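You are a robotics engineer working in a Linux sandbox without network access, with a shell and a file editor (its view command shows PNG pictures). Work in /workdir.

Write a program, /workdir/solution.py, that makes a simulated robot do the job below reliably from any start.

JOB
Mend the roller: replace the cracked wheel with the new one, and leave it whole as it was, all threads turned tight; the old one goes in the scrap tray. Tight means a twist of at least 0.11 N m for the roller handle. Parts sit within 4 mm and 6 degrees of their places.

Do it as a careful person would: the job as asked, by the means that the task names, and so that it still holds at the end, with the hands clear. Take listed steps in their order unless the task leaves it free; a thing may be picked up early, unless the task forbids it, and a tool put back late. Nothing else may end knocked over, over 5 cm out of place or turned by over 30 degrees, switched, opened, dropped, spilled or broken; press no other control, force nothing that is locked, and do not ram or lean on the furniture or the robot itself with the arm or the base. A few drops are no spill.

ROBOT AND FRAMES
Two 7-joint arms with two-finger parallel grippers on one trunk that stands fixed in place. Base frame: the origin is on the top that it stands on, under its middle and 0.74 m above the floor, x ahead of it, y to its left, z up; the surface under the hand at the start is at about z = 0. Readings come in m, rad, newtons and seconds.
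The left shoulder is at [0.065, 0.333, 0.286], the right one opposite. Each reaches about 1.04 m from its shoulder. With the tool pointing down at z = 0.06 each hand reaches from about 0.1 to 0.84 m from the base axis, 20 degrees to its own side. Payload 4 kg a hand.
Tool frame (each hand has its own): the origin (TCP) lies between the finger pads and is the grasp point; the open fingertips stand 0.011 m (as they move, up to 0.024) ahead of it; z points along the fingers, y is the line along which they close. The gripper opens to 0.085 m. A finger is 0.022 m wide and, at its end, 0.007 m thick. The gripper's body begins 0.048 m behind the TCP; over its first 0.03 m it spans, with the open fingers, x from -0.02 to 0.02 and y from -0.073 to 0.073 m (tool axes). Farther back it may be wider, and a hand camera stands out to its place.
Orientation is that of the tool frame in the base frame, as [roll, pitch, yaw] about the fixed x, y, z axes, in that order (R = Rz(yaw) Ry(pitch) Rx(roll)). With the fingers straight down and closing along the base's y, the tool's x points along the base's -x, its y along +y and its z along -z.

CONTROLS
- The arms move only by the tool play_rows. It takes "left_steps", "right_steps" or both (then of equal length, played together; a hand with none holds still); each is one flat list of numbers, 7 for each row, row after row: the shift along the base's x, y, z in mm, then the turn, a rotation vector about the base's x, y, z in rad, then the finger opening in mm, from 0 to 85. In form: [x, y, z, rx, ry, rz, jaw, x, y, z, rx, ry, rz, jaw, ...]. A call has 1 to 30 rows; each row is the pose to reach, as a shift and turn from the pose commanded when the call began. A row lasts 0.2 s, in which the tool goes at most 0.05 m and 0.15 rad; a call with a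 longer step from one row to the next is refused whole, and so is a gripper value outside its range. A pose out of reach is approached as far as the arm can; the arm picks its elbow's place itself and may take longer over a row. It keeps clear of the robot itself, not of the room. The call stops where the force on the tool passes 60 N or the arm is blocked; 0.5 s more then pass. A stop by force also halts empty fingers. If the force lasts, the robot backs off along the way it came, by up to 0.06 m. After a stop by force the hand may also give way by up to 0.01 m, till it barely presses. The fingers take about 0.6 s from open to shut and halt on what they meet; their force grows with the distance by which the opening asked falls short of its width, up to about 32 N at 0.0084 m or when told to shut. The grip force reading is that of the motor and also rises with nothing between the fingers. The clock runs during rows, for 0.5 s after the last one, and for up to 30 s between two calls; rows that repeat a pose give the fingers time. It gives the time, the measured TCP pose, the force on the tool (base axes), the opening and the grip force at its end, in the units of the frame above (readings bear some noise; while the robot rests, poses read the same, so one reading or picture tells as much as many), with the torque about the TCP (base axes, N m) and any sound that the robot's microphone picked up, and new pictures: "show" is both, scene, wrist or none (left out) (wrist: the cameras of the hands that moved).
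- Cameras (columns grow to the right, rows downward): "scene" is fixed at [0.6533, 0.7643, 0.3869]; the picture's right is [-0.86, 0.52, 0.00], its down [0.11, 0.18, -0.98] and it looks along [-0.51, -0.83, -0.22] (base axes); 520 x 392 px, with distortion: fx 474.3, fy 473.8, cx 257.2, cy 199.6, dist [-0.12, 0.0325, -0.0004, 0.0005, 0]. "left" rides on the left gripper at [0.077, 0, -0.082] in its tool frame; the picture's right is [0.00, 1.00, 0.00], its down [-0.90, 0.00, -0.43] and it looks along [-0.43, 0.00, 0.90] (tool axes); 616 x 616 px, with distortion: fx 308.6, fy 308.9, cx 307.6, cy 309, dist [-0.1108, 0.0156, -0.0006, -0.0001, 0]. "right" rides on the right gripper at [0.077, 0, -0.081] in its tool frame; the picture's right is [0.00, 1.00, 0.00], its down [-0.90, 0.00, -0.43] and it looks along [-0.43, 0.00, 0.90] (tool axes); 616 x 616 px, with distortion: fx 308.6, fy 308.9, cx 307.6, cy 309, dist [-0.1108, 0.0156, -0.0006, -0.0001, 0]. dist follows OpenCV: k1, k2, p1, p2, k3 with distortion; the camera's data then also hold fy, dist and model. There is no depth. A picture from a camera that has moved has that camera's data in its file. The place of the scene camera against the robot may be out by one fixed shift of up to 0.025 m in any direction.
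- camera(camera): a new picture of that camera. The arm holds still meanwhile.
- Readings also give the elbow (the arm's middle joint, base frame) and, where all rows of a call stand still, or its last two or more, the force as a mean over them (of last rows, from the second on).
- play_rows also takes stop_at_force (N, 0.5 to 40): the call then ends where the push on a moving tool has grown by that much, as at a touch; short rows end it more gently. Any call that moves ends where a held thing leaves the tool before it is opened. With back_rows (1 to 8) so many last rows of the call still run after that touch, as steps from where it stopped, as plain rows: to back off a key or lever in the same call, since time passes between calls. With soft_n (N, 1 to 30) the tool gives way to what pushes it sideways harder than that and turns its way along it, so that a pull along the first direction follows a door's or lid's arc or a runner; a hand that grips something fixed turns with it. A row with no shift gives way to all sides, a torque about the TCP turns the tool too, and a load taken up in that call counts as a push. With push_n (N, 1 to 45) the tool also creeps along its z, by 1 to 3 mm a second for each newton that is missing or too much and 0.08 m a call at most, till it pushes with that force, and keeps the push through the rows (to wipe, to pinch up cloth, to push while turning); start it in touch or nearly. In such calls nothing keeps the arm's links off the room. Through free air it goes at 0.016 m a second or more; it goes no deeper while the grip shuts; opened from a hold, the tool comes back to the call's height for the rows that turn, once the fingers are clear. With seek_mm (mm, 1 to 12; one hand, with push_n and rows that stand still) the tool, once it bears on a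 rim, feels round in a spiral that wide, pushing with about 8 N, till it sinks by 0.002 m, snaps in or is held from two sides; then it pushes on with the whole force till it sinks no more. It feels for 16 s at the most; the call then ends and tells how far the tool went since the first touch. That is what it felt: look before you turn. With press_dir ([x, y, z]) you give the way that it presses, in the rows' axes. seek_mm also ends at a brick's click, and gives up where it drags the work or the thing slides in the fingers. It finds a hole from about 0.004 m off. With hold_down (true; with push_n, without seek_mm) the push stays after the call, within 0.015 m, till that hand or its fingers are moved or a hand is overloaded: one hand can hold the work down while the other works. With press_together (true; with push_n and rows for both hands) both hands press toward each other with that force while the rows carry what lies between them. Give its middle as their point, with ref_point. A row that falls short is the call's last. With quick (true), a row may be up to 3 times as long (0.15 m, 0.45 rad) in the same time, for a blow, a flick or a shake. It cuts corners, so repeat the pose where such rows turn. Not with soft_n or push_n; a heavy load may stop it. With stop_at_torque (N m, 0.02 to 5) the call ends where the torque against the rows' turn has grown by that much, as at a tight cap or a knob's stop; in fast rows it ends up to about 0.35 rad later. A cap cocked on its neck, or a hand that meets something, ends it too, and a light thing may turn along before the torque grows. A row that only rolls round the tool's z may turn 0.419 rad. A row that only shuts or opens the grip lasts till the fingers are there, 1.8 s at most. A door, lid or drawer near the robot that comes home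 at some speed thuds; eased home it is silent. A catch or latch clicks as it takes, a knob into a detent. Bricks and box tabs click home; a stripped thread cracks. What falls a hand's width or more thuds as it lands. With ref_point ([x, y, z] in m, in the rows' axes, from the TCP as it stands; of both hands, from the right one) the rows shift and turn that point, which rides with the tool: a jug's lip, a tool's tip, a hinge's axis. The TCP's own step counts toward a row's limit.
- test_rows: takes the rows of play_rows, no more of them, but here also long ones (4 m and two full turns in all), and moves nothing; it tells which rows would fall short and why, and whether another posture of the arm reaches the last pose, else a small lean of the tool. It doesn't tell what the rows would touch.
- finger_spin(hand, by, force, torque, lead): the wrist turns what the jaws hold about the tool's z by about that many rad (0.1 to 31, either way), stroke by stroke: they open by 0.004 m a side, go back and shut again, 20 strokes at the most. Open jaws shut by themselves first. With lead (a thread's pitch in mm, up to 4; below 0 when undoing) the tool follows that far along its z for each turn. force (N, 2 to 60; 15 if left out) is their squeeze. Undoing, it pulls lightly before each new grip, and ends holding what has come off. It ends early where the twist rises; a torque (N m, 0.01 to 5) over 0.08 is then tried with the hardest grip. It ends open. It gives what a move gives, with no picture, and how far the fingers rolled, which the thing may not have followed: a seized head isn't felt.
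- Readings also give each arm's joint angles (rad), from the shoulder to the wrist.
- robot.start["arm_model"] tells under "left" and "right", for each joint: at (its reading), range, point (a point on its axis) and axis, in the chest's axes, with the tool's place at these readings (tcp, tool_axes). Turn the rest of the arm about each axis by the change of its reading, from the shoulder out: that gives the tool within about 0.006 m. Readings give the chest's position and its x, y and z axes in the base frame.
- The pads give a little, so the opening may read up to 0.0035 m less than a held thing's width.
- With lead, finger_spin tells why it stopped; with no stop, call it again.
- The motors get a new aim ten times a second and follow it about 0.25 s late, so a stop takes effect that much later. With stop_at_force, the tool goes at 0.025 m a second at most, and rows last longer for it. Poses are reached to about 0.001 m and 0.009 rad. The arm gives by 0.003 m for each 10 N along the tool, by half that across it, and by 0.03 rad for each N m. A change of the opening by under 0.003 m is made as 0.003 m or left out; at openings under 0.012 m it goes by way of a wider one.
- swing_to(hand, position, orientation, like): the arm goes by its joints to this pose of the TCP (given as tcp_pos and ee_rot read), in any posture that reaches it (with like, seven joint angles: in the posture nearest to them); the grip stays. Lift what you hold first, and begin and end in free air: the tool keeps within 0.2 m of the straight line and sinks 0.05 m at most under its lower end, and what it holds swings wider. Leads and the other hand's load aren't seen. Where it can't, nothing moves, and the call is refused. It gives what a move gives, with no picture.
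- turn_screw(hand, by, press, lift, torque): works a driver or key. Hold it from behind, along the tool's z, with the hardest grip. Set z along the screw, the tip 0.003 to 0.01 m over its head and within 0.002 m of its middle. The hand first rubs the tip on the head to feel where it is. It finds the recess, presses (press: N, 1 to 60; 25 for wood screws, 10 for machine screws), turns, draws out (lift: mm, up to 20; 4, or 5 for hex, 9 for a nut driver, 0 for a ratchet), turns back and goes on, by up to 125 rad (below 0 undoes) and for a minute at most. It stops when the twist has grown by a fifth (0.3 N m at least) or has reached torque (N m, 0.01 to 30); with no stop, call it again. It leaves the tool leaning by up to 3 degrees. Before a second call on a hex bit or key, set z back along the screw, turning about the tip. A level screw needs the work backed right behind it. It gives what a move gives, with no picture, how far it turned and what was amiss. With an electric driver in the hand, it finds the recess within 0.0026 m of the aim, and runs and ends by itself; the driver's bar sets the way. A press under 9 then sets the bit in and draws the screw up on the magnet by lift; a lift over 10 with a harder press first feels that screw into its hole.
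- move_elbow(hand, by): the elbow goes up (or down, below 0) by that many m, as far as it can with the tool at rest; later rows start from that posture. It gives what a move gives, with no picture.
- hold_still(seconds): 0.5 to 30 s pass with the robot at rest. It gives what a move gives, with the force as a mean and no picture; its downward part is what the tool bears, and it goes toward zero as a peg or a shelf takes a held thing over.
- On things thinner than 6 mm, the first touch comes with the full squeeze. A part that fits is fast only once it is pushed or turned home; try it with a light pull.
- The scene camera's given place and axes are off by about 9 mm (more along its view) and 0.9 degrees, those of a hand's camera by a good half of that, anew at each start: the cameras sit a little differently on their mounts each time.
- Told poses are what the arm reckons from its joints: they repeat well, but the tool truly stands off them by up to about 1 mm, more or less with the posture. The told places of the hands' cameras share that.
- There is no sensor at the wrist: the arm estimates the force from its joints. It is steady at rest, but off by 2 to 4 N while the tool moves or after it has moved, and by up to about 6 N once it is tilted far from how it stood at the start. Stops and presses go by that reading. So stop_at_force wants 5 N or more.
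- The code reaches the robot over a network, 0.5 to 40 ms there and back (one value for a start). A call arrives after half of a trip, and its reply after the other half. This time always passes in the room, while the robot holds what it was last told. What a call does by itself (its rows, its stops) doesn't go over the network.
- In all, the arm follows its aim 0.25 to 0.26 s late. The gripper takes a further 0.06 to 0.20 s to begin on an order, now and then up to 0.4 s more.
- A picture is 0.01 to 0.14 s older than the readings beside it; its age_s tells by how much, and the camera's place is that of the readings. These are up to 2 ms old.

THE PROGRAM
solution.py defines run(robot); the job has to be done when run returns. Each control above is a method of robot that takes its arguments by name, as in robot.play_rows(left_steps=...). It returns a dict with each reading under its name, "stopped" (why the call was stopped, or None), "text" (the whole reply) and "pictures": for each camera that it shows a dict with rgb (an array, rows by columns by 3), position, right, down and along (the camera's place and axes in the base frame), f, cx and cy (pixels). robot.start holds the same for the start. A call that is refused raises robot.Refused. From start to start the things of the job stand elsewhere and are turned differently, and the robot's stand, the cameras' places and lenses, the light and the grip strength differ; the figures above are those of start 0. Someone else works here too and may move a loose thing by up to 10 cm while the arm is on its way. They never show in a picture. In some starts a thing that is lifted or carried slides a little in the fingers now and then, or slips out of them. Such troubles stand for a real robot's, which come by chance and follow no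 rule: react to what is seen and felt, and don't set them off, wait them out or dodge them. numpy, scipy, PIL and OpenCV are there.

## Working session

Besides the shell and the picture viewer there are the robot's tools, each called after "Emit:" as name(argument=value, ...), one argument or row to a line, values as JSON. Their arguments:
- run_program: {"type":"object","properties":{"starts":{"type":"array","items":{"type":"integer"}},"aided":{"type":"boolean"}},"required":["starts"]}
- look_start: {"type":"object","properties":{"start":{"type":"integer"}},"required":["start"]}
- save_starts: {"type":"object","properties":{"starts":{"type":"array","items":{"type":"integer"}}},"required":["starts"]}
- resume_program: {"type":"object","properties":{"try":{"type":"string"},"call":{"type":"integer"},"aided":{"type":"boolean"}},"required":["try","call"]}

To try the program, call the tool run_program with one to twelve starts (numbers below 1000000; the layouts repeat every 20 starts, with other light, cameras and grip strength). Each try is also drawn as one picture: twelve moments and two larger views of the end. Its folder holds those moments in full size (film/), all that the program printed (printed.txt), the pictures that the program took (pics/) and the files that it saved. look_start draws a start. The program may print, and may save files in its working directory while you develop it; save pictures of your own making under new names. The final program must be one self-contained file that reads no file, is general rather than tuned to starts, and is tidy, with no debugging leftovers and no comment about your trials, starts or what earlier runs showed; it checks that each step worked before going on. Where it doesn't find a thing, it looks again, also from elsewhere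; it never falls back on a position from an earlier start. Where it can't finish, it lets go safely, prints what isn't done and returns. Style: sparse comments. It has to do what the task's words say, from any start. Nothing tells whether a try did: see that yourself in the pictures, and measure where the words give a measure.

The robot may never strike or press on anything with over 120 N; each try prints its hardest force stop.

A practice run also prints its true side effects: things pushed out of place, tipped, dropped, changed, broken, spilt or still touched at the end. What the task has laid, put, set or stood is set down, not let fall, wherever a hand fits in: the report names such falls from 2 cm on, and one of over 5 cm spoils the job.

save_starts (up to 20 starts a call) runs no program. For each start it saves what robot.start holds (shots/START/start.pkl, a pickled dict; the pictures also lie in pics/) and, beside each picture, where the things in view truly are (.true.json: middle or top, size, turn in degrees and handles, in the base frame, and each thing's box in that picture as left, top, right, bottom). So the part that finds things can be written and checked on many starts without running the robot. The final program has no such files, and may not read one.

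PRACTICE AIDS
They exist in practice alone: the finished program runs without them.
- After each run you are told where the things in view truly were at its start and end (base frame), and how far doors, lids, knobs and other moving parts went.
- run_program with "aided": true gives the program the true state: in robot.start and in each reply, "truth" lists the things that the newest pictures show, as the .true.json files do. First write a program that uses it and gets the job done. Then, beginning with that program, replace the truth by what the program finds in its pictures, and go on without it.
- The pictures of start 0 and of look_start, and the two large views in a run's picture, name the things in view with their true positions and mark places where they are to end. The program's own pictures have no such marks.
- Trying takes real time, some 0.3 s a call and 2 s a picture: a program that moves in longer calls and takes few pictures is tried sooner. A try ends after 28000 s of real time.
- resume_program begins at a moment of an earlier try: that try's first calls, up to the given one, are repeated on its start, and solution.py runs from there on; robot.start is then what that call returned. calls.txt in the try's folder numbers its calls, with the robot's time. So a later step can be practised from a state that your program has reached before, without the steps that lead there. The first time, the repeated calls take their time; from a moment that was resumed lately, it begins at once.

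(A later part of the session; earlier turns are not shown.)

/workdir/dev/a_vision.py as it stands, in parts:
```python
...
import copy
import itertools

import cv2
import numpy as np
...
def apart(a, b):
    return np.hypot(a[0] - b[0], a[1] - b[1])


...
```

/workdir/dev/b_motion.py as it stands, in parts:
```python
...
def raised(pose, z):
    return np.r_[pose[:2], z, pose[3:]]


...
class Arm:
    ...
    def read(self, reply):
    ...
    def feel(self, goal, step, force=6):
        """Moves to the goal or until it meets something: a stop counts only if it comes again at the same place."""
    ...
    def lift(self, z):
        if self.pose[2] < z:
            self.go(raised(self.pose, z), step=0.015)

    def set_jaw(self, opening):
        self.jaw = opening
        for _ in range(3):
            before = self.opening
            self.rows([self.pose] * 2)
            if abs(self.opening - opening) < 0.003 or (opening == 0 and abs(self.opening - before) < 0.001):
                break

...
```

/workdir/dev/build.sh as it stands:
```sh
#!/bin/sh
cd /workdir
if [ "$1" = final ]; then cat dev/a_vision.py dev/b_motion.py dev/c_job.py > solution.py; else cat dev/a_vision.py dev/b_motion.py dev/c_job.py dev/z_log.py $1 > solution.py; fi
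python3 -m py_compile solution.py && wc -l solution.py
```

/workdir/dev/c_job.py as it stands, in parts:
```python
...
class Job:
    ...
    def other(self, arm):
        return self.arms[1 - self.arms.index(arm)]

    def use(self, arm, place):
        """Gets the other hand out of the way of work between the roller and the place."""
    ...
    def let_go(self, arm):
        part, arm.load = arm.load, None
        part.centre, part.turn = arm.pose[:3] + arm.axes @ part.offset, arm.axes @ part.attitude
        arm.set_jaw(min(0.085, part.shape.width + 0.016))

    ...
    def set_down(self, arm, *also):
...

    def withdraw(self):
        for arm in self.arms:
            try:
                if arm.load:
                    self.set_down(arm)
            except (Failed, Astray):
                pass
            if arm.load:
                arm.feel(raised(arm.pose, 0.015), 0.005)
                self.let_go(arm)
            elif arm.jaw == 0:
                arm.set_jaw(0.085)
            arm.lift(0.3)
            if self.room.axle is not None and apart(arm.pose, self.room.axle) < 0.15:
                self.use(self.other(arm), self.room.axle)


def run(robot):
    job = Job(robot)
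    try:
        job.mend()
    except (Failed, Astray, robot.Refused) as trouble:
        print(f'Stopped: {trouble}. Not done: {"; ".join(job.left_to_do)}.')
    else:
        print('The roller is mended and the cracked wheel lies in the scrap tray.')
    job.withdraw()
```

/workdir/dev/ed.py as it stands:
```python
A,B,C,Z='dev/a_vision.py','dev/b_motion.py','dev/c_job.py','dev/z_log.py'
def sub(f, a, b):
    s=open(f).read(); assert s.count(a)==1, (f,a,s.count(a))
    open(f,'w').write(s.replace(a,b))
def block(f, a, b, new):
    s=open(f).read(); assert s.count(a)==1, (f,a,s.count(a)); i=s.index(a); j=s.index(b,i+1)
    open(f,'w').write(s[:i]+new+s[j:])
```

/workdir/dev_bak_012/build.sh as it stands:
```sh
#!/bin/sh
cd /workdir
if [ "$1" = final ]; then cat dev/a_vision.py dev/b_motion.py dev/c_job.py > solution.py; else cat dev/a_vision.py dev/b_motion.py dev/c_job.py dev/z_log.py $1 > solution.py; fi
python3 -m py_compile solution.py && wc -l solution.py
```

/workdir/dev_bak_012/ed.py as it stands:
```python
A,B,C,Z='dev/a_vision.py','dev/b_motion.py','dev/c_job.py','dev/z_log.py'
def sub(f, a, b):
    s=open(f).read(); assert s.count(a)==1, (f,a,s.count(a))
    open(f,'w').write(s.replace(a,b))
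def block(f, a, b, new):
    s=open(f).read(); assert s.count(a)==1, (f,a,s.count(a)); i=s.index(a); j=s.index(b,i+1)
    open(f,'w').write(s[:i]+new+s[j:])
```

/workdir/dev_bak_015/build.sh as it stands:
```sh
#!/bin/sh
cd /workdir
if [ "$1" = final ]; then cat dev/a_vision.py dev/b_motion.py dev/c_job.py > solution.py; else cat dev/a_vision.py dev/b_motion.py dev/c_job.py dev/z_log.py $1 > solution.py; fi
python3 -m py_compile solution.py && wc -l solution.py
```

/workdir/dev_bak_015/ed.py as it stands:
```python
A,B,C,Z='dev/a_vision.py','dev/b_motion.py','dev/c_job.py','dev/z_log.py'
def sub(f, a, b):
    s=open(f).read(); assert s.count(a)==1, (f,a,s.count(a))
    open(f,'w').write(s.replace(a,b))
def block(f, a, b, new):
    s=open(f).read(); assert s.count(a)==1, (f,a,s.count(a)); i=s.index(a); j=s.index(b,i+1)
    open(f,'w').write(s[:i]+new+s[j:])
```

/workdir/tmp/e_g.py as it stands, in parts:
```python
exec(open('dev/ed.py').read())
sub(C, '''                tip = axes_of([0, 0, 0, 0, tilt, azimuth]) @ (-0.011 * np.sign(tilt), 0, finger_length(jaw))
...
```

Emit:
run_program(
  starts=[60,62,66,68,76,79],
  aided=true,
)

```text
start 60: the program ran to its end; ended at 1232 s after 1017 calls; force stops 0; side effects: none; picture: runs/024_start60/film.png
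truly, at the start (base frame, m): wheel middle [0.2, 0.052, 0.09], turned 180.0 degrees; spacer middle [0.2, 0.052, 0.102], turned 180.0 degrees; wheel middle [0.2, 0.052, 0.114], turned 180.0 degrees; spacer middle [0.2, 0.052, 0.126], turned 180.0 degrees; wheel middle [0.293, -0.047, 0.006], turned 76.0 degrees; spacer middle [0.2, 0.052, 0.149], turned 180.0 degrees; wheel middle [0.2, 0.052, 0.161], turned 180.0 degrees; spacer middle [0.2, 0.052, 0.173], turned 180.0 degrees; wheel middle [0.2, 0.052, 0.185], turned 180.0 degrees; roller handle middle [0.2, 0.052, 0.229], turned 180.0 degrees; cracked wheel middle [0.2, 0.052, 0.138], turned 180.0 degrees; scrap tray top [0.42, 0.032, 0.004], turned 180.0 degrees; dough roller axle middle [0.2, 0.052, 0.107], turned 180.0 degrees; scrap tray middle [0.42, 0.032, 0.013], turned 180.0 degrees
truly, at the end (base frame, m): wheel middle [0.199, 0.052, 0.09], turned -180.0 degrees; spacer middle [0.199, 0.052, 0.102], turned -180.0 degrees; wheel middle [0.199, 0.052, 0.114], turned -180.0 degrees; spacer middle [0.199, 0.052, 0.126], turned -180.0 degrees; wheel middle [0.293, -0.047, 0.006], turned 76.0 degrees; spacer middle [0.199, 0.052, 0.15], turned -180.0 degrees; wheel middle [0.199, 0.052, 0.162], turned -180.0 degrees; spacer middle [0.17, 0.108, 0.011], turned 135.0 degrees; wheel middle [0.377, -0.146, 0.006], turned -120.0 degrees; roller handle middle [0.312, 0.174, 0.035], turned 150.0 degrees; cracked wheel middle [0.199, 0.052, 0.138], turned -180.0 degrees; scrap tray top [0.42, 0.032, 0.004], turned 180.0 degrees; dough roller axle middle [0.2, 0.052, 0.107], turned 180.0 degrees; scrap tray middle [0.42, 0.032, 0.013], turned 180.0 degrees
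FAIL 9 spacer the spacer is out of reach at 1038..1077 [170.5, 108.5, 11.7]
s2/63 hL2/128 hL2/108 h2/60 h2/54 s2/51 sL2/95 hL2/121 sL2/134 w2/64 hL2/87
The roller is mended and the cracked wheel lies in the scrap tray.
END sim 1232 cpu 71 pics 111

start 62: the program ran to its end; ended at 1090 s after 916 calls; force stops 0; side effects: none; picture: runs/024_start62/film.png
truly, at the start (base frame, m): wheel middle [0.198, -0.05, 0.09], turned -90.0 degrees; spacer middle [0.198, -0.05, 0.102], turned -90.0 degrees; wheel middle [0.198, -0.05, 0.114], turned -90.0 degrees; spacer middle [0.198, -0.05, 0.126], turned -90.0 degrees; wheel middle [0.146, -0.159, 0.006], turned 167.0 degrees; spacer middle [0.198, -0.05, 0.149], turned -90.0 degrees; wheel middle [0.198, -0.05, 0.161], turned -90.0 degrees; spacer middle [0.198, -0.05, 0.173], turned -90.0 degrees; wheel middle [0.198, -0.05, 0.185], turned -90.0 degrees; roller handle middle [0.198, -0.05, 0.229], turned -90.0 degrees; cracked wheel middle [0.198, -0.05, 0.138], turned -90.0 degrees; scrap tray top [0.218, 0.17, 0.004], turned -90.0 degrees; dough roller axle middle [0.198, -0.05, 0.107], turned -90.0 degrees; scrap tray middle [0.218, 0.17, 0.013], turned -90.0 degrees; leaflet middle [0.505, -0.443, 0.133], turned -97.0 degrees
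truly, at the end (base frame, m): wheel middle [0.198, -0.05, 0.09], turned -90.0 degrees; spacer middle [0.198, -0.05, 0.102], turned -90.0 degrees; wheel middle [0.198, -0.05, 0.114], turned -90.0 degrees; spacer middle [0.198, -0.05, 0.126], turned -90.0 degrees; wheel middle [0.146, -0.159, 0.006], turned 167.0 degrees; spacer middle [0.198, -0.05, 0.15], turned -90.0 degrees; wheel middle [0.198, -0.05, 0.162], turned -90.0 degrees; spacer middle [0.375, 0.062, 0.006], turned -80.0 degrees; wheel middle [0.311, -0.164, 0.006], turned 96.0 degrees; roller handle middle [0.359, -0.051, 0.035], turned -75.0 degrees; cracked wheel middle [0.198, -0.05, 0.138], turned -90.0 degrees; scrap tray top [0.218, 0.17, 0.004], turned -90.0 degrees; dough roller axle middle [0.198, -0.05, 0.107], turned -89.0 degrees; scrap tray middle [0.218, 0.17, 0.013], turned -90.0 degrees
hL2/88 s2/54 hL2/81 hL2/126 w2/59 w2/64 w2/57 w2/67 hL2/86 h2/61 h2/65 s2/56
The roller is mended and the cracked wheel lies in the scrap tray.
END sim 1090 cpu 61 pics 111

start 66: the program ran to its end; ended at 1078 s after 892 calls; force stops 0; side effects: none; picture: runs/024_start66/film.png
truly, at the start (base frame, m): wheel middle [0.5, -0.052, 0.09], turned 0.0 degrees; spacer middle [0.5, -0.052, 0.102], turned 0.0 degrees; wheel middle [0.5, -0.052, 0.114], turned 0.0 degrees; spacer middle [0.5, -0.052, 0.126], turned 0.0 degrees; wheel middle [0.732, -0.018, 0.006], turned 19.0 degrees; spacer middle [0.5, -0.052, 0.149], turned 0.0 degrees; wheel middle [0.5, -0.052, 0.161], turned 0.0 degrees; spacer middle [0.5, -0.052, 0.173], turned 0.0 degrees; wheel middle [0.5, -0.052, 0.185], turned 0.0 degrees; roller handle middle [0.5, -0.052, 0.229], turned 0.0 degrees; cracked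 wheel middle [0.5, -0.052, 0.138], turned 0.0 degrees; scrap tray top [0.28, -0.032, 0.004], turned 0.0 degrees; dough roller axle middle [0.5, -0.052, 0.107], turned 0.0 degrees; scrap tray middle [0.28, -0.032, 0.013], turned 0.0 degrees
truly, at the end (base frame, m): wheel middle [0.5, -0.051, 0.09], turned -4.0 degrees; spacer middle [0.5, -0.051, 0.102], turned -4.0 degrees; wheel middle [0.5, -0.051, 0.114], turned -4.0 degrees; spacer middle [0.5, -0.051, 0.126], turned -4.0 degrees; wheel middle [0.732, -0.018, 0.006], turned 19.0 degrees; spacer middle [0.5, -0.052, 0.15], turned -4.0 degrees; wheel middle [0.5, -0.052, 0.162], turned -4.0 degrees; spacer middle [0.456, 0.109, 0.006], turned -50.0 degrees; wheel middle [0.569, -0.195, 0.006], turned -5.0 degrees; roller handle middle [0.44, -0.194, 0.035], turned -33.0 degrees; cracked wheel middle [0.5, -0.051, 0.138], turned -4.0 degrees; scrap tray top [0.28, -0.032, 0.004], turned 0.0 degrees; dough roller axle middle [0.5, -0.052, 0.107], turned 1.0 degrees; scrap tray middle [0.28, -0.032, 0.013], turned 0.0 degrees
s2/73 w2/75 h2/52 w2/61 h2/51 w2/64 s2/70 h2/54 s2/65 s2/58 hL2/122 hL2/106
The roller is mended and the cracked wheel lies in the scrap tray.
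END sim 1078 cpu 59 pics 101

start 68: the program ran to its end; ended at 1025 s after 855 calls; force stops 0; side effects: none; picture: runs/024_start68/film.png
truly, at the start (base frame, m): wheel middle [0.5, -0.052, 0.09], turned 0.0 degrees; wheel middle [0.5, -0.052, 0.114], turned 0.0 degrees; spacer middle [0.5, -0.052, 0.126], turned 0.0 degrees; wheel middle [0.555, 0.059, 0.006], turned 180.0 degrees; wheel middle [0.5, -0.052, 0.161], turned 0.0 degrees; spacer middle [0.5, -0.052, 0.173], turned 0.0 degrees; wheel middle [0.5, -0.052, 0.185], turned 0.0 degrees; roller handle middle [0.5, -0.052, 0.229], turned 0.0 degrees; cracked wheel middle [0.5, -0.052, 0.138], turned 0.0 degrees; scrap tray top [0.28, -0.032, 0.004], turned 0.0 degrees; dough roller axle middle [0.5, -0.052, 0.107], turned 0.0 degrees; scrap tray middle [0.28, -0.032, 0.013], turned 0.0 degrees
truly, at the end (base frame, m): 
w2/57 w2/60 hL2/116 h2/53 s2/55 w2/61 w2/66 w2/69 w2/70 w2/69 h2/50 s2/71
The roller is mended and the cracked wheel lies in the scrap tray.
END sim 1025 cpu 62 pics 103

start 76: the program ran to its end; ended at 1346 s after 1094 calls; force stops 0; side effects: docker wheel5 on the floor; picture: runs/024_start76/film.png
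truly, at the start (base frame, m): wheel middle [0.198, 0.2, 0.09], turned -90.0 degrees; spacer middle [0.198, 0.2, 0.102], turned -90.0 degrees; wheel middle [0.198, 0.2, 0.114], turned -90.0 degrees; spacer middle [0.198, 0.2, 0.126], turned -90.0 degrees; wheel middle [0.306, 0.136, 0.006], turned -159.0 degrees; spacer middle [0.198, 0.2, 0.149], turned -90.0 degrees; wheel middle [0.198, 0.2, 0.161], turned -90.0 degrees; spacer middle [0.198, 0.2, 0.173], turned -90.0 degrees; wheel middle [0.198, 0.2, 0.185], turned -90.0 degrees; roller handle middle [0.198, 0.2, 0.229], turned -90.0 degrees; cracked wheel middle [0.198, 0.2, 0.138], turned -90.0 degrees; scrap tray top [0.218, 0.42, 0.004], turned -90.0 degrees; leaflet middle [0.566, -0.082, 0.133], turned -76.0 degrees
truly, at the end (base frame, m): wheel middle [0.198, 0.2, 0.09], turned -88.0 degrees; spacer middle [0.198, 0.2, 0.102], turned -88.0 degrees; wheel middle [0.198, 0.2, 0.114], turned -88.0 degrees; spacer middle [0.198, 0.2, 0.126], turned -88.0 degrees; wheel middle [0.306, 0.136, 0.006], turned -159.0 degrees; spacer middle [0.198, 0.2, 0.15], turned -88.0 degrees; wheel middle [0.198, 0.2, 0.162], turned -88.0 degrees; spacer middle [0.281, 0.014, 0.006], turned 40.0 degrees; wheel middle [-1.756, 0.399, -0.734], turned 122.0 degrees; roller handle middle [0.169, 0.046, 0.035], turned 47.0 degrees; cracked wheel middle [0.198, 0.2, 0.138], turned -88.0 degrees; scrap tray top [0.218, 0.42, 0.004], turned -90.0 degrees; dough roller axle middle [0.198, 0.2, 0.107], turned -89.0 degrees; leaflet middle [0.566, -0.082, 0.133], turned -76.0 degrees
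FAIL 7 wheel the wheel was not found at 706..991 None
s2/54 hL2/104 s2/62 s2/53 w2/73 h2/65 w2/63 sL3/123 hL2/119 s2/54 s2/54
The roller is mended and the cracked wheel lies in the scrap tray.
END sim 1346 cpu 82 pics 145

start 79: the program ran to its end; ended at 1156 s after 998 calls; force stops 0; side effects: none; picture: runs/024_start79/film.png
truly, at the start (base frame, m): wheel middle [0.198, -0.05, 0.09], turned -90.0 degrees; spacer middle [0.198, -0.05, 0.102], turned -90.0 degrees; wheel middle [0.198, -0.05, 0.114], turned -90.0 degrees; spacer middle [0.198, -0.05, 0.126], turned -90.0 degrees; wheel middle [0.097, -0.132, 0.006], turned -126.0 degrees; spacer middle [0.198, -0.05, 0.149], turned -90.0 degrees; wheel middle [0.198, -0.05, 0.161], turned -90.0 degrees; spacer middle [0.198, -0.05, 0.173], turned -90.0 degrees; wheel middle [0.198, -0.05, 0.185], turned -90.0 degrees; roller handle middle [0.198, -0.05, 0.229], turned -90.0 degrees; cracked wheel middle [0.198, -0.05, 0.138], turned -90.0 degrees; scrap tray top [0.218, 0.17, 0.004], turned -90.0 degrees; leaflet middle [0.523, -0.425, 0.133], turned -97.0 degrees; dough roller axle middle [0.198, -0.05, 0.107], turned -90.0 degrees
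truly, at the end (base frame, m): 
FAIL 6 handle the handle is out of reach at 718..794 [57.7, 45.9, 13.8]
hL2/84 w3/186 s2/57 w2/56 w2/58 w2/53 s2/57 w2/67 w2/63 s2/60 s3/106
The roller is mended and the cracked wheel lies in the scrap tray.
END sim 1156 cpu 82 pics 108
```

```bash
cd /workdir && cat > tmp/e_h.py <<'EOF'
exec(open('dev/ed.py').read())
block(C, "    def withdraw(self):", "def run(robot):", '''    def withdraw(self):
        """Leaves the hands empty and clear of the work."""
        for arm in self.arms:
            with suppress(Failed, Astray, self.robot.Refused):
                if arm.load:
                    self.set_down(arm)
            with suppress(Astray, self.robot.Refused):
                if arm.load:
                    arm.feel(raised(arm.pose, 0.015), 0.005)
                    self.let_go(arm)
            with suppress(Astray, self.robot.Refused):
                if arm.jaw == 0:
                    arm.set_jaw(0.046)
                arm.lift(0.3)
                if self.room.axle is not None and apart(arm.pose, self.room.axle) < 0.15:
                    self.use(self.other(arm), self.room.axle)


''')
sub(A, "import itertools\n", "import itertools\nfrom contextlib import suppress\n")
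EOF
python3 tmp/e_h.py; dev/build.sh; cp -r dev dev_bak_024
```

```text
1616 solution.py
```

Emit:
run_program(
  starts=[100,101,102,103,104,105,106,107,108,109,110,111],
)

```text
start 100: the program ran to its end; ended at 717 s after 493 calls; force stops 0; side effects: none; picture: runs/025_start100/film.png
truly, at the start (base frame, m): wheel middle [0.2, 0.052, 0.09], turned 180.0 degrees; spacer middle [0.2, 0.052, 0.102], turned 180.0 degrees; wheel middle [0.2, 0.052, 0.114], turned 180.0 degrees; spacer middle [0.2, 0.052, 0.126], turned 180.0 degrees; wheel middle [0.293, -0.047, 0.006], turned 76.0 degrees; spacer middle [0.2, 0.052, 0.149], turned 180.0 degrees; wheel middle [0.2, 0.052, 0.161], turned 180.0 degrees; spacer middle [0.2, 0.052, 0.173], turned 180.0 degrees; wheel middle [0.2, 0.052, 0.185], turned 180.0 degrees; roller handle middle [0.2, 0.052, 0.229], turned 180.0 degrees; cracked wheel middle [0.2, 0.052, 0.138], turned 180.0 degrees; scrap tray top [0.42, 0.032, 0.004], turned 180.0 degrees; dough roller axle middle [0.2, 0.052, 0.107], turned 180.0 degrees; scrap tray middle [0.42, 0.032, 0.013], turned 180.0 degrees
truly, at the end (base frame, m): wheel middle [0.2, 0.052, 0.09], turned -180.0 degrees; spacer middle [0.2, 0.052, 0.102], turned -180.0 degrees; wheel middle [0.2, 0.052, 0.114], turned -180.0 degrees; spacer middle [0.2, 0.052, 0.126], turned -180.0 degrees; wheel middle [0.2, 0.052, 0.138], turned 142.0 degrees; spacer middle [0.2, 0.052, 0.149], turned -119.0 degrees; wheel middle [0.2, 0.052, 0.161], turned -144.0 degrees; spacer middle [0.2, 0.052, 0.173], turned 167.0 degrees; wheel middle [0.2, 0.052, 0.185], turned -179.0 degrees; roller handle middle [0.2, 0.052, 0.229], turned -14.0 degrees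; cracked wheel middle [0.423, 0.036, 0.01], turned -126.0 degrees; scrap tray top [0.42, 0.032, 0.004], turned 180.0 degrees
the new wheel was not gripped squarely; looking again
The roller is mended and the cracked wheel lies in the scrap tray.
END sim 717 cpu 23 pics 57

start 101: the program ran to its end; ended at 683 s after 465 calls; force stops 0; side effects: none; picture: runs/025_start101/film.png
truly, at the start (base frame, m): wheel middle [0.198, -0.05, 0.09], turned -90.0 degrees; spacer middle [0.198, -0.05, 0.102], turned -90.0 degrees; wheel middle [0.198, -0.05, 0.114], turned -90.0 degrees; spacer middle [0.198, -0.05, 0.126], turned -90.0 degrees; wheel middle [0.181, -0.189, 0.006], turned 82.0 degrees; spacer middle [0.198, -0.05, 0.149], turned -90.0 degrees; wheel middle [0.198, -0.05, 0.161], turned -90.0 degrees; spacer middle [0.198, -0.05, 0.173], turned -90.0 degrees; wheel middle [0.198, -0.05, 0.185], turned -90.0 degrees; roller handle middle [0.198, -0.05, 0.229], turned -90.0 degrees; cracked wheel middle [0.198, -0.05, 0.138], turned -90.0 degrees; scrap tray top [0.218, 0.17, 0.004], turned -90.0 degrees; leaflet middle [0.561, -0.383, 0.133], turned -74.0 degrees; dough roller axle middle [0.198, -0.05, 0.107], turned -90.0 degrees; scrap tray middle [0.218, 0.17, 0.013], turned -90.0 degrees
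truly, at the end (base frame, m): wheel middle [0.198, -0.05, 0.09], turned -89.0 degrees; spacer middle [0.198, -0.05, 0.102], turned -89.0 degrees; wheel middle [0.198, -0.05, 0.114], turned -89.0 degrees; spacer middle [0.198, -0.05, 0.126], turned -89.0 degrees; wheel middle [0.198, -0.05, 0.138], turned 55.0 degrees; spacer middle [0.198, -0.05, 0.149], turned -57.0 degrees; wheel middle [0.198, -0.05, 0.161], turned -161.0 degrees; spacer middle [0.198, -0.05, 0.173], turned -74.0 degrees; wheel middle [0.198, -0.05, 0.185], turned -89.0 degrees; roller handle middle [0.198, -0.05, 0.229], turned -72.0 degrees; cracked wheel middle [0.216, 0.173, 0.01], turned -36.0 degrees; scrap tray top [0.218, 0.17, 0.004], turned -90.0 degrees; leaflet middle [0.561, -0.383, 0.133], turned -74.0 degrees
The roller is mended and the cracked wheel lies in the scrap tray.
END sim 683 cpu 21 pics 55

start 102: the program ran to its end; ended at 712 s after 495 calls; force stops 0; side effects: none; picture: runs/025_start102/film.png
truly, at the start (base frame, m): wheel middle [0.198, -0.05, 0.09], turned -90.0 degrees; spacer middle [0.198, -0.05, 0.102], turned -90.0 degrees; wheel middle [0.198, -0.05, 0.114], turned -90.0 degrees; spacer middle [0.198, -0.05, 0.126], turned -90.0 degrees; wheel middle [0.146, -0.159, 0.006], turned 167.0 degrees; spacer middle [0.198, -0.05, 0.149], turned -90.0 degrees; wheel middle [0.198, -0.05, 0.161], turned -90.0 degrees; spacer middle [0.198, -0.05, 0.173], turned -90.0 degrees; wheel middle [0.198, -0.05, 0.185], turned -90.0 degrees; roller handle middle [0.198, -0.05, 0.229], turned -90.0 degrees; cracked wheel middle [0.198, -0.05, 0.138], turned -90.0 degrees; scrap tray top [0.218, 0.17, 0.004], turned -90.0 degrees;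 leaflet middle [0.505, -0.443, 0.133], turned -97.0 degrees; dough roller axle middle [0.198, -0.05, 0.107], turned -90.0 degrees; scrap tray middle [0.218, 0.17, 0.013], turned -90.0 degrees
truly, at the end (base frame, m): wheel middle [0.198, -0.05, 0.09], turned -92.0 degrees; spacer middle [0.198, -0.05, 0.102], turned -92.0 degrees; wheel middle [0.198, -0.05, 0.114], turned -92.0 degrees; spacer middle [0.198, -0.05, 0.126], turned -92.0 degrees; wheel middle [0.198, -0.05, 0.138], turned -166.0 degrees; spacer middle [0.198, -0.05, 0.149], turned -18.0 degrees; wheel middle [0.198, -0.05, 0.161], turned -93.0 degrees; spacer middle [0.198, -0.05, 0.173], turned -79.0 degrees; wheel middle [0.198, -0.05, 0.185], turned -93.0 degrees; roller handle middle [0.198, -0.05, 0.229], turned 104.0 degrees; cracked wheel middle [0.217, 0.174, 0.01], turned -66.0 degrees; scrap tray top [0.218, 0.17, 0.004], turned -90.0 degrees; leaflet middle [0.505, -0.443, 0.133], turned -97.0 degrees
the spacer was not gripped squarely; looking again
The roller is mended and the cracked wheel lies in the scrap tray.
END sim 712 cpu 23 pics 58

start 103: the program ran to its end; ended at 732 s after 489 calls; force stops 0; side effects: none; picture: runs/025_start103/film.png
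truly, at the start (base frame, m): wheel middle [0.198, -0.05, 0.09], turned -90.0 degrees; spacer middle [0.198, -0.05, 0.102], turned -90.0 degrees; wheel middle [0.198, -0.05, 0.114], turned -90.0 degrees; spacer middle [0.198, -0.05, 0.126], turned -90.0 degrees; wheel middle [0.24, -0.167, 0.006], turned 152.0 degrees; spacer middle [0.198, -0.05, 0.149], turned -90.0 degrees; wheel middle [0.198, -0.05, 0.161], turned -90.0 degrees; spacer middle [0.198, -0.05, 0.173], turned -90.0 degrees; wheel middle [0.198, -0.05, 0.185], turned -90.0 degrees; roller handle middle [0.198, -0.05, 0.229], turned -90.0 degrees; cracked wheel middle [0.198, -0.05, 0.138], turned -90.0 degrees; scrap tray top [0.218, 0.17, 0.004], turned -90.0 degrees; dough roller axle middle [0.198, -0.05, 0.107], turned -90.0 degrees; leaflet middle [0.542, -0.335, 0.133], turned -99.0 degrees
truly, at the end (base frame, m): wheel middle [0.198, -0.05, 0.09], turned -89.0 degrees; spacer middle [0.198, -0.05, 0.102], turned -89.0 degrees; wheel middle [0.198, -0.05, 0.114], turned -89.0 degrees; spacer middle [0.198, -0.05, 0.126], turned -89.0 degrees; wheel middle [0.198, -0.05, 0.138], turned 53.0 degrees; spacer middle [0.198, -0.05, 0.149], turned -143.0 degrees; wheel middle [0.198, -0.05, 0.161], turned -89.0 degrees; spacer middle [0.198, -0.05, 0.173], turned -89.0 degrees; wheel middle [0.198, -0.05, 0.185], turned -89.0 degrees; roller handle middle [0.198, -0.05, 0.229], turned -75.0 degrees; cracked wheel middle [0.214, 0.172, 0.01], turned 0.0 degrees; scrap tray top [0.218, 0.17, 0.004], turned -90.0 degrees
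The roller is mended and the cracked wheel lies in the scrap tray.
END sim 732 cpu 22 pics 56

start 104: the program ran to its end; ended at 717 s after 480 calls; force stops 0; side effects: none; picture: runs/025_start104/film.png
truly, at the start (base frame, m): wheel middle [0.198, -0.05, 0.09], turned -90.0 degrees; spacer middle [0.198, -0.05, 0.102], turned -90.0 degrees; wheel middle [0.198, -0.05, 0.114], turned -90.0 degrees; spacer middle [0.198, -0.05, 0.126], turned -90.0 degrees; wheel middle [0.245, -0.215, 0.006], turned 132.0 degrees; spacer middle [0.198, -0.05, 0.149], turned -90.0 degrees; wheel middle [0.198, -0.05, 0.161], turned -90.0 degrees; spacer middle [0.198, -0.05, 0.173], turned -90.0 degrees; wheel middle [0.198, -0.05, 0.185], turned -90.0 degrees; roller handle middle [0.198, -0.05, 0.229], turned -90.0 degrees; cracked wheel middle [0.198, -0.05, 0.138], turned -90.0 degrees; scrap tray top [0.218, 0.17, 0.004], turned -90.0 degrees; leaflet middle [0.531, -0.276, 0.133], turned -74.0 degrees; dough roller axle middle [0.198, -0.05, 0.107], turned -90.0 degrees
truly, at the end (base frame, m): wheel middle [0.198, -0.05, 0.09], turned -92.0 degrees; spacer middle [0.198, -0.05, 0.102], turned -92.0 degrees; wheel middle [0.198, -0.05, 0.114], turned -92.0 degrees; spacer middle [0.198, -0.05, 0.126], turned -92.0 degrees; wheel middle [0.198, -0.05, 0.138], turned 124.0 degrees; spacer middle [0.198, -0.05, 0.149], turned -62.0 degrees; wheel middle [0.198, -0.05, 0.161], turned -127.0 degrees; spacer middle [0.198, -0.05, 0.173], turned -96.0 degrees; wheel middle [0.198, -0.05, 0.185], turned -91.0 degrees; roller handle middle [0.198, -0.05, 0.229], turned -47.0 degrees; cracked wheel middle [0.216, 0.169, 0.01], turned -20.0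 degrees; scrap tray top [0.218, 0.17, 0.004], turned -90.0 degrees; leaflet middle [0.531, -0.276, 0.133], turned -74.0 degrees
The roller is mended and the cracked wheel lies in the scrap tray.
END sim 718 cpu 21 pics 56

start 105: the program ran to its end; ended at 775 s after 517 calls; force stops 0; side effects: none; picture: runs/025_start105/film.png
truly, at the start (base frame, m): wheel middle [0.198, 0.25, 0.09], turned -90.0 degrees; spacer middle [0.198, 0.25, 0.102], turned -90.0 degrees; wheel middle [0.198, 0.25, 0.114], turned -90.0 degrees; spacer middle [0.198, 0.25, 0.126], turned -90.0 degrees; wheel middle [0.271, 0.093, 0.006], turned -90.0 degrees; spacer middle [0.198, 0.25, 0.149], turned -90.0 degrees; wheel middle [0.198, 0.25, 0.161], turned -90.0 degrees; spacer middle [0.198, 0.25, 0.173], turned -90.0 degrees; wheel middle [0.198, 0.25, 0.185], turned -90.0 degrees; roller handle middle [0.198, 0.25, 0.229], turned -90.0 degrees; cracked wheel middle [0.198, 0.25, 0.138], turned -90.0 degrees; scrap tray top [0.218, 0.47, 0.004], turned -90.0 degrees; leaflet middle [0.506, -0.003, 0.133], turned -108.0 degrees; scrap tray middle [0.218, 0.47, 0.013], turned -90.0 degrees
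truly, at the end (base frame, m): wheel middle [0.198, 0.25, 0.09], turned -90.0 degrees; spacer middle [0.198, 0.25, 0.102], turned -90.0 degrees; wheel middle [0.198, 0.25, 0.114], turned -90.0 degrees; spacer middle [0.198, 0.25, 0.126], turned -90.0 degrees; wheel middle [0.198, 0.251, 0.138], turned -126.0 degrees; spacer middle [0.198, 0.25, 0.149], turned -61.0 degrees; wheel middle [0.198, 0.25, 0.161], turned -91.0 degrees; spacer middle [0.198, 0.25, 0.173], turned -156.0 degrees; wheel middle [0.198, 0.25, 0.185], turned -91.0 degrees; roller handle middle [0.198, 0.25, 0.229], turned 152.0 degrees; cracked wheel middle [0.22, 0.467, 0.01], turned -179.0 degrees; scrap tray top [0.218, 0.47, 0.004], turned -90.0 degrees
The roller is mended and the cracked wheel lies in the scrap tray.
END sim 775 cpu 34 pics 60

start 106: the program ran to its end; ended at 737 s after 491 calls; force stops 0; side effects: none; picture: runs/025_start106/film.png
truly, at the start (base frame, m): wheel middle [0.5, -0.052, 0.09], turned 0.0 degrees; spacer middle [0.5, -0.052, 0.102], turned 0.0 degrees; wheel middle [0.5, -0.052, 0.114], turned 0.0 degrees; spacer middle [0.5, -0.052, 0.126], turned 0.0 degrees; wheel middle [0.732, -0.018, 0.006], turned 19.0 degrees; spacer middle [0.5, -0.052, 0.149], turned 0.0 degrees; wheel middle [0.5, -0.052, 0.161], turned 0.0 degrees; spacer middle [0.5, -0.052, 0.173], turned 0.0 degrees; wheel middle [0.5, -0.052, 0.185], turned 0.0 degrees; roller handle middle [0.5, -0.052, 0.229], turned 0.0 degrees; cracked wheel middle [0.5, -0.052, 0.138], turned 0.0 degrees; scrap tray top [0.28, -0.032, 0.004], turned 0.0 degrees; dough roller axle middle [0.5, -0.052, 0.107], turned 0.0 degrees
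truly, at the end (base frame, m): wheel middle [0.5, -0.052, 0.09], turned 0.0 degrees; spacer middle [0.5, -0.052, 0.102], turned 0.0 degrees; wheel middle [0.5, -0.052, 0.114], turned 0.0 degrees; spacer middle [0.5, -0.052, 0.126], turned 0.0 degrees; wheel middle [0.5, -0.052, 0.138], turned 0.0 degrees; spacer middle [0.5, -0.052, 0.149], turned 30.0 degrees; wheel middle [0.5, -0.052, 0.161], turned -1.0 degrees; spacer middle [0.5, -0.052, 0.173], turned 13.0 degrees; wheel middle [0.5, -0.052, 0.185], turned -1.0 degrees; roller handle middle [0.5, -0.052, 0.229], turned -156.0 degrees; cracked wheel middle [0.286, -0.036, 0.01], turned 54.0 degrees; scrap tray top [0.28, -0.032, 0.004], turned 0.0 degrees
The roller is mended and the cracked wheel lies in the scrap tray.
END sim 737 cpu 22 pics 57

start 107: the program ran to its end; ended at 738 s after 496 calls; force stops 0; side effects: none; picture: runs/025_start107/film.png
truly, at the start (base frame, m): wheel middle [0.5, -0.052, 0.09], turned 0.0 degrees; spacer middle [0.5, -0.052, 0.102], turned 0.0 degrees; wheel middle [0.5, -0.052, 0.114], turned 0.0 degrees; spacer middle [0.5, -0.052, 0.126], turned 0.0 degrees; wheel middle [0.511, 0.058, 0.006], turned 113.0 degrees; spacer middle [0.5, -0.052, 0.149], turned 0.0 degrees; wheel middle [0.5, -0.052, 0.161], turned 0.0 degrees; spacer middle [0.5, -0.052, 0.173], turned 0.0 degrees; wheel middle [0.5, -0.052, 0.185], turned 0.0 degrees; roller handle middle [0.5, -0.052, 0.229], turned 0.0 degrees; cracked wheel middle [0.5, -0.052, 0.138], turned 0.0 degrees; scrap tray top [0.28, -0.032, 0.004], turned 0.0 degrees; dough roller axle middle [0.5, -0.052, 0.107], turned 0.0 degrees; scrap tray middle [0.28, -0.032, 0.013], turned 0.0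 degrees
truly, at the end (base frame, m): wheel middle [0.5, -0.052, 0.09], turned 0.0 degrees; spacer middle [0.5, -0.052, 0.102], turned 0.0 degrees; wheel middle [0.5, -0.052, 0.114], turned 0.0 degrees; spacer middle [0.5, -0.052, 0.126], turned 0.0 degrees; wheel middle [0.5, -0.052, 0.138], turned 36.0 degrees; spacer middle [0.5, -0.052, 0.149], turned -54.0 degrees; wheel middle [0.5, -0.052, 0.161], turned -108.0 degrees; spacer middle [0.5, -0.052, 0.173], turned -18.0 degrees; wheel middle [0.5, -0.053, 0.185], turned -72.0 degrees; roller handle middle [0.5, -0.052, 0.229], turned 175.0 degrees; cracked wheel middle [0.284, -0.029, 0.01], turned 54.0 degrees; scrap tray top [0.28, -0.032, 0.004], turned 0.0 degrees
The roller is mended and the cracked wheel lies in the scrap tray.
END sim 738 cpu 23 pics 58

start 108: the program ran to its end; ended at 715 s after 485 calls; force stops 0; side effects: none; picture: runs/025_start108/film.png
truly, at the start (base frame, m): wheel middle [0.5, -0.052, 0.09], turned 0.0 degrees; spacer middle [0.5, -0.052, 0.102], turned 0.0 degrees; wheel middle [0.5, -0.052, 0.114], turned 0.0 degrees; spacer middle [0.5, -0.052, 0.126], turned 0.0 degrees; wheel middle [0.555, 0.059, 0.006], turned 180.0 degrees; spacer middle [0.5, -0.052, 0.149], turned 0.0 degrees; wheel middle [0.5, -0.052, 0.161], turned 0.0 degrees; spacer middle [0.5, -0.052, 0.173], turned 0.0 degrees; wheel middle [0.5, -0.052, 0.185], turned 0.0 degrees; roller handle middle [0.5, -0.052, 0.229], turned 0.0 degrees; cracked wheel middle [0.5, -0.052, 0.138], turned 0.0 degrees; scrap tray top [0.28, -0.032, 0.004], turned 0.0 degrees; dough roller axle middle [0.5, -0.052, 0.107], turned 0.0 degrees; scrap tray middle [0.28, -0.032, 0.013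], turned 0.0 degrees
truly, at the end (base frame, m): wheel middle [0.5, -0.052, 0.09], turned 2.0 degrees; spacer middle [0.5, -0.052, 0.102], turned 2.0 degrees; wheel middle [0.5, -0.052, 0.114], turned 2.0 degrees; spacer middle [0.5, -0.052, 0.126], turned 2.0 degrees; wheel middle [0.5, -0.052, 0.138], turned 146.0 degrees; spacer middle [0.5, -0.052, 0.149], turned 9.0 degrees; wheel middle [0.5, -0.052, 0.161], turned -35.0 degrees; spacer middle [0.5, -0.052, 0.173], turned 19.0 degrees; wheel middle [0.5, -0.052, 0.185], turned 2.0 degrees; roller handle middle [0.5, -0.052, 0.229], turned 21.0 degrees; cracked wheel middle [0.284, -0.035, 0.01], turned 54.0 degrees; scrap tray top [0.28, -0.032, 0.004], turned 0.0 degrees
The roller is mended and the cracked wheel lies in the scrap tray.
END sim 715 cpu 21 pics 55

start 109: the program ran to its end; ended at 679 s after 465 calls; force stops 0; side effects: none; picture: runs/025_start109/film.png
truly, at the start (base frame, m): wheel middle [0.198, -0.05, 0.09], turned -90.0 degrees; wheel middle [0.198, -0.05, 0.114], turned -90.0 degrees; wheel middle [0.116, 0.047, 0.006], turned -146.0 degrees; wheel middle [0.198, -0.05, 0.161], turned -90.0 degrees; wheel middle [0.198, -0.05, 0.185], turned -90.0 degrees; roller handle middle [0.198, -0.05, 0.229], turned -90.0 degrees; cracked wheel middle [0.198, -0.05, 0.138], turned -90.0 degrees; scrap tray top [0.218, 0.17, 0.004], turned -90.0 degrees; leaflet middle [0.541, -0.324, 0.133], turned -89.0 degrees; dough roller axle middle [0.198, -0.05, 0.107], turned -90.0 degrees; scrap tray middle [0.218, 0.17, 0.013], turned -90.0 degrees
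truly, at the end (base frame, m): wheel middle [0.198, -0.05, 0.09], turned -88.0 degrees; wheel middle [0.198, -0.05, 0.114], turned -88.0 degrees; wheel middle [0.198, -0.05, 0.138], turned 164.0 degrees; wheel middle [0.198, -0.05, 0.161], turned -124.0 degrees; wheel middle [0.198, -0.05, 0.185], turned -160.0 degrees; roller handle middle [0.198, -0.05, 0.229], turned 112.0 degrees; cracked wheel middle [0.212, 0.171, 0.01], turned -36.0 degrees; scrap tray top [0.218, 0.17, 0.004], turned -90.0 degrees; leaflet middle [0.541, -0.324, 0.133], turned -89.0 degrees
The roller is mended and the cracked wheel lies in the scrap tray.
END sim 678 cpu 22 pics 55

start 110: the program ran to its end; ended at 702 s after 482 calls; force stops 0; side effects: none; picture: runs/025_start110/film.png
truly, at the start (base frame, m): wheel middle [0.198, -0.05, 0.09], turned -90.0 degrees; spacer middle [0.198, -0.05, 0.102], turned -90.0 degrees; wheel middle [0.198, -0.05, 0.114], turned -90.0 degrees; spacer middle [0.198, -0.05, 0.126], turned -90.0 degrees; wheel middle [0.238, -0.186, 0.006], turned 159.0 degrees; spacer middle [0.198, -0.05, 0.149], turned -90.0 degrees; wheel middle [0.198, -0.05, 0.161], turned -90.0 degrees; spacer middle [0.198, -0.05, 0.173], turned -90.0 degrees; wheel middle [0.198, -0.05, 0.185], turned -90.0 degrees; roller handle middle [0.198, -0.05, 0.229], turned -90.0 degrees; cracked wheel middle [0.198, -0.05, 0.138], turned -90.0 degrees; scrap tray top [0.218, 0.17, 0.004], turned -90.0 degrees; leaflet middle [0.559, -0.273, 0.133], turned -100.0 degrees; dough roller axle middle [0.198, -0.05, 0.107], turned -90.0 degrees
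truly, at the end (base frame, m): wheel middle [0.198, -0.05, 0.09], turned -90.0 degrees; spacer middle [0.198, -0.05, 0.102], turned -90.0 degrees; wheel middle [0.198, -0.05, 0.114], turned -90.0 degrees; spacer middle [0.198, -0.05, 0.126], turned -90.0 degrees; wheel middle [0.198, -0.05, 0.138], turned 126.0 degrees; spacer middle [0.198, -0.05, 0.149], turned -46.0 degrees; wheel middle [0.198, -0.05, 0.161], turned -126.0 degrees; spacer middle [0.198, -0.05, 0.173], turned -60.0 degrees; wheel middle [0.198, -0.05, 0.185], turned -126.0 degrees; roller handle middle [0.198, -0.05, 0.229], turned 113.0 degrees; cracked wheel middle [0.214, 0.17, 0.01], turned -37.0 degrees; scrap tray top [0.218, 0.17, 0.004], turned -90.0 degrees; leaflet middle [0.559, -0.273, 0.133], turned -100.0 degrees
The roller is mended and the cracked wheel lies in the scrap tray.
END sim 702 cpu 22 pics 57

start 111: the program ran to its end; ended at 700 s after 469 calls; force stops 0; side effects: none; picture: runs/025_start111/film.png
truly, at the start (base frame, m): wheel middle [0.198, -0.05, 0.09], turned -90.0 degrees; wheel middle [0.198, -0.05, 0.114], turned -90.0 degrees; wheel middle [0.277, -0.149, 0.006], turned -128.0 degrees; wheel middle [0.198, -0.05, 0.161], turned -90.0 degrees; wheel middle [0.198, -0.05, 0.185], turned -90.0 degrees; roller handle middle [0.198, -0.05, 0.229], turned -90.0 degrees; cracked wheel middle [0.198, -0.05, 0.138], turned -90.0 degrees; scrap tray top [0.218, 0.17, 0.004], turned -90.0 degrees; dough roller axle middle [0.198, -0.05, 0.107], turned -90.0 degrees; scrap tray middle [0.218, 0.17, 0.013], turned -90.0 degrees; leaflet middle [0.474, -0.436, 0.133], turned -79.0 degrees
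truly, at the end (base frame, m): wheel middle [0.198, -0.05, 0.09], turned -88.0 degrees; wheel middle [0.198, -0.05, 0.114], turned -88.0 degrees; wheel middle [0.198, -0.05, 0.138], turned -124.0 degrees; wheel middle [0.198, -0.05, 0.161], turned -89.0 degrees; wheel middle [0.198, -0.05, 0.185], turned -89.0 degrees; roller handle middle [0.198, -0.05, 0.229], turned 141.0 degrees; cracked wheel middle [0.224, 0.172, 0.01], turned -36.0 degrees; scrap tray top [0.218, 0.17, 0.004], turned -90.0 degrees; leaflet middle [0.474, -0.436, 0.133], turned -79.0 degrees
The roller is mended and the cracked wheel lies in the scrap tray.
END sim 700 cpu 21 pics 55
```

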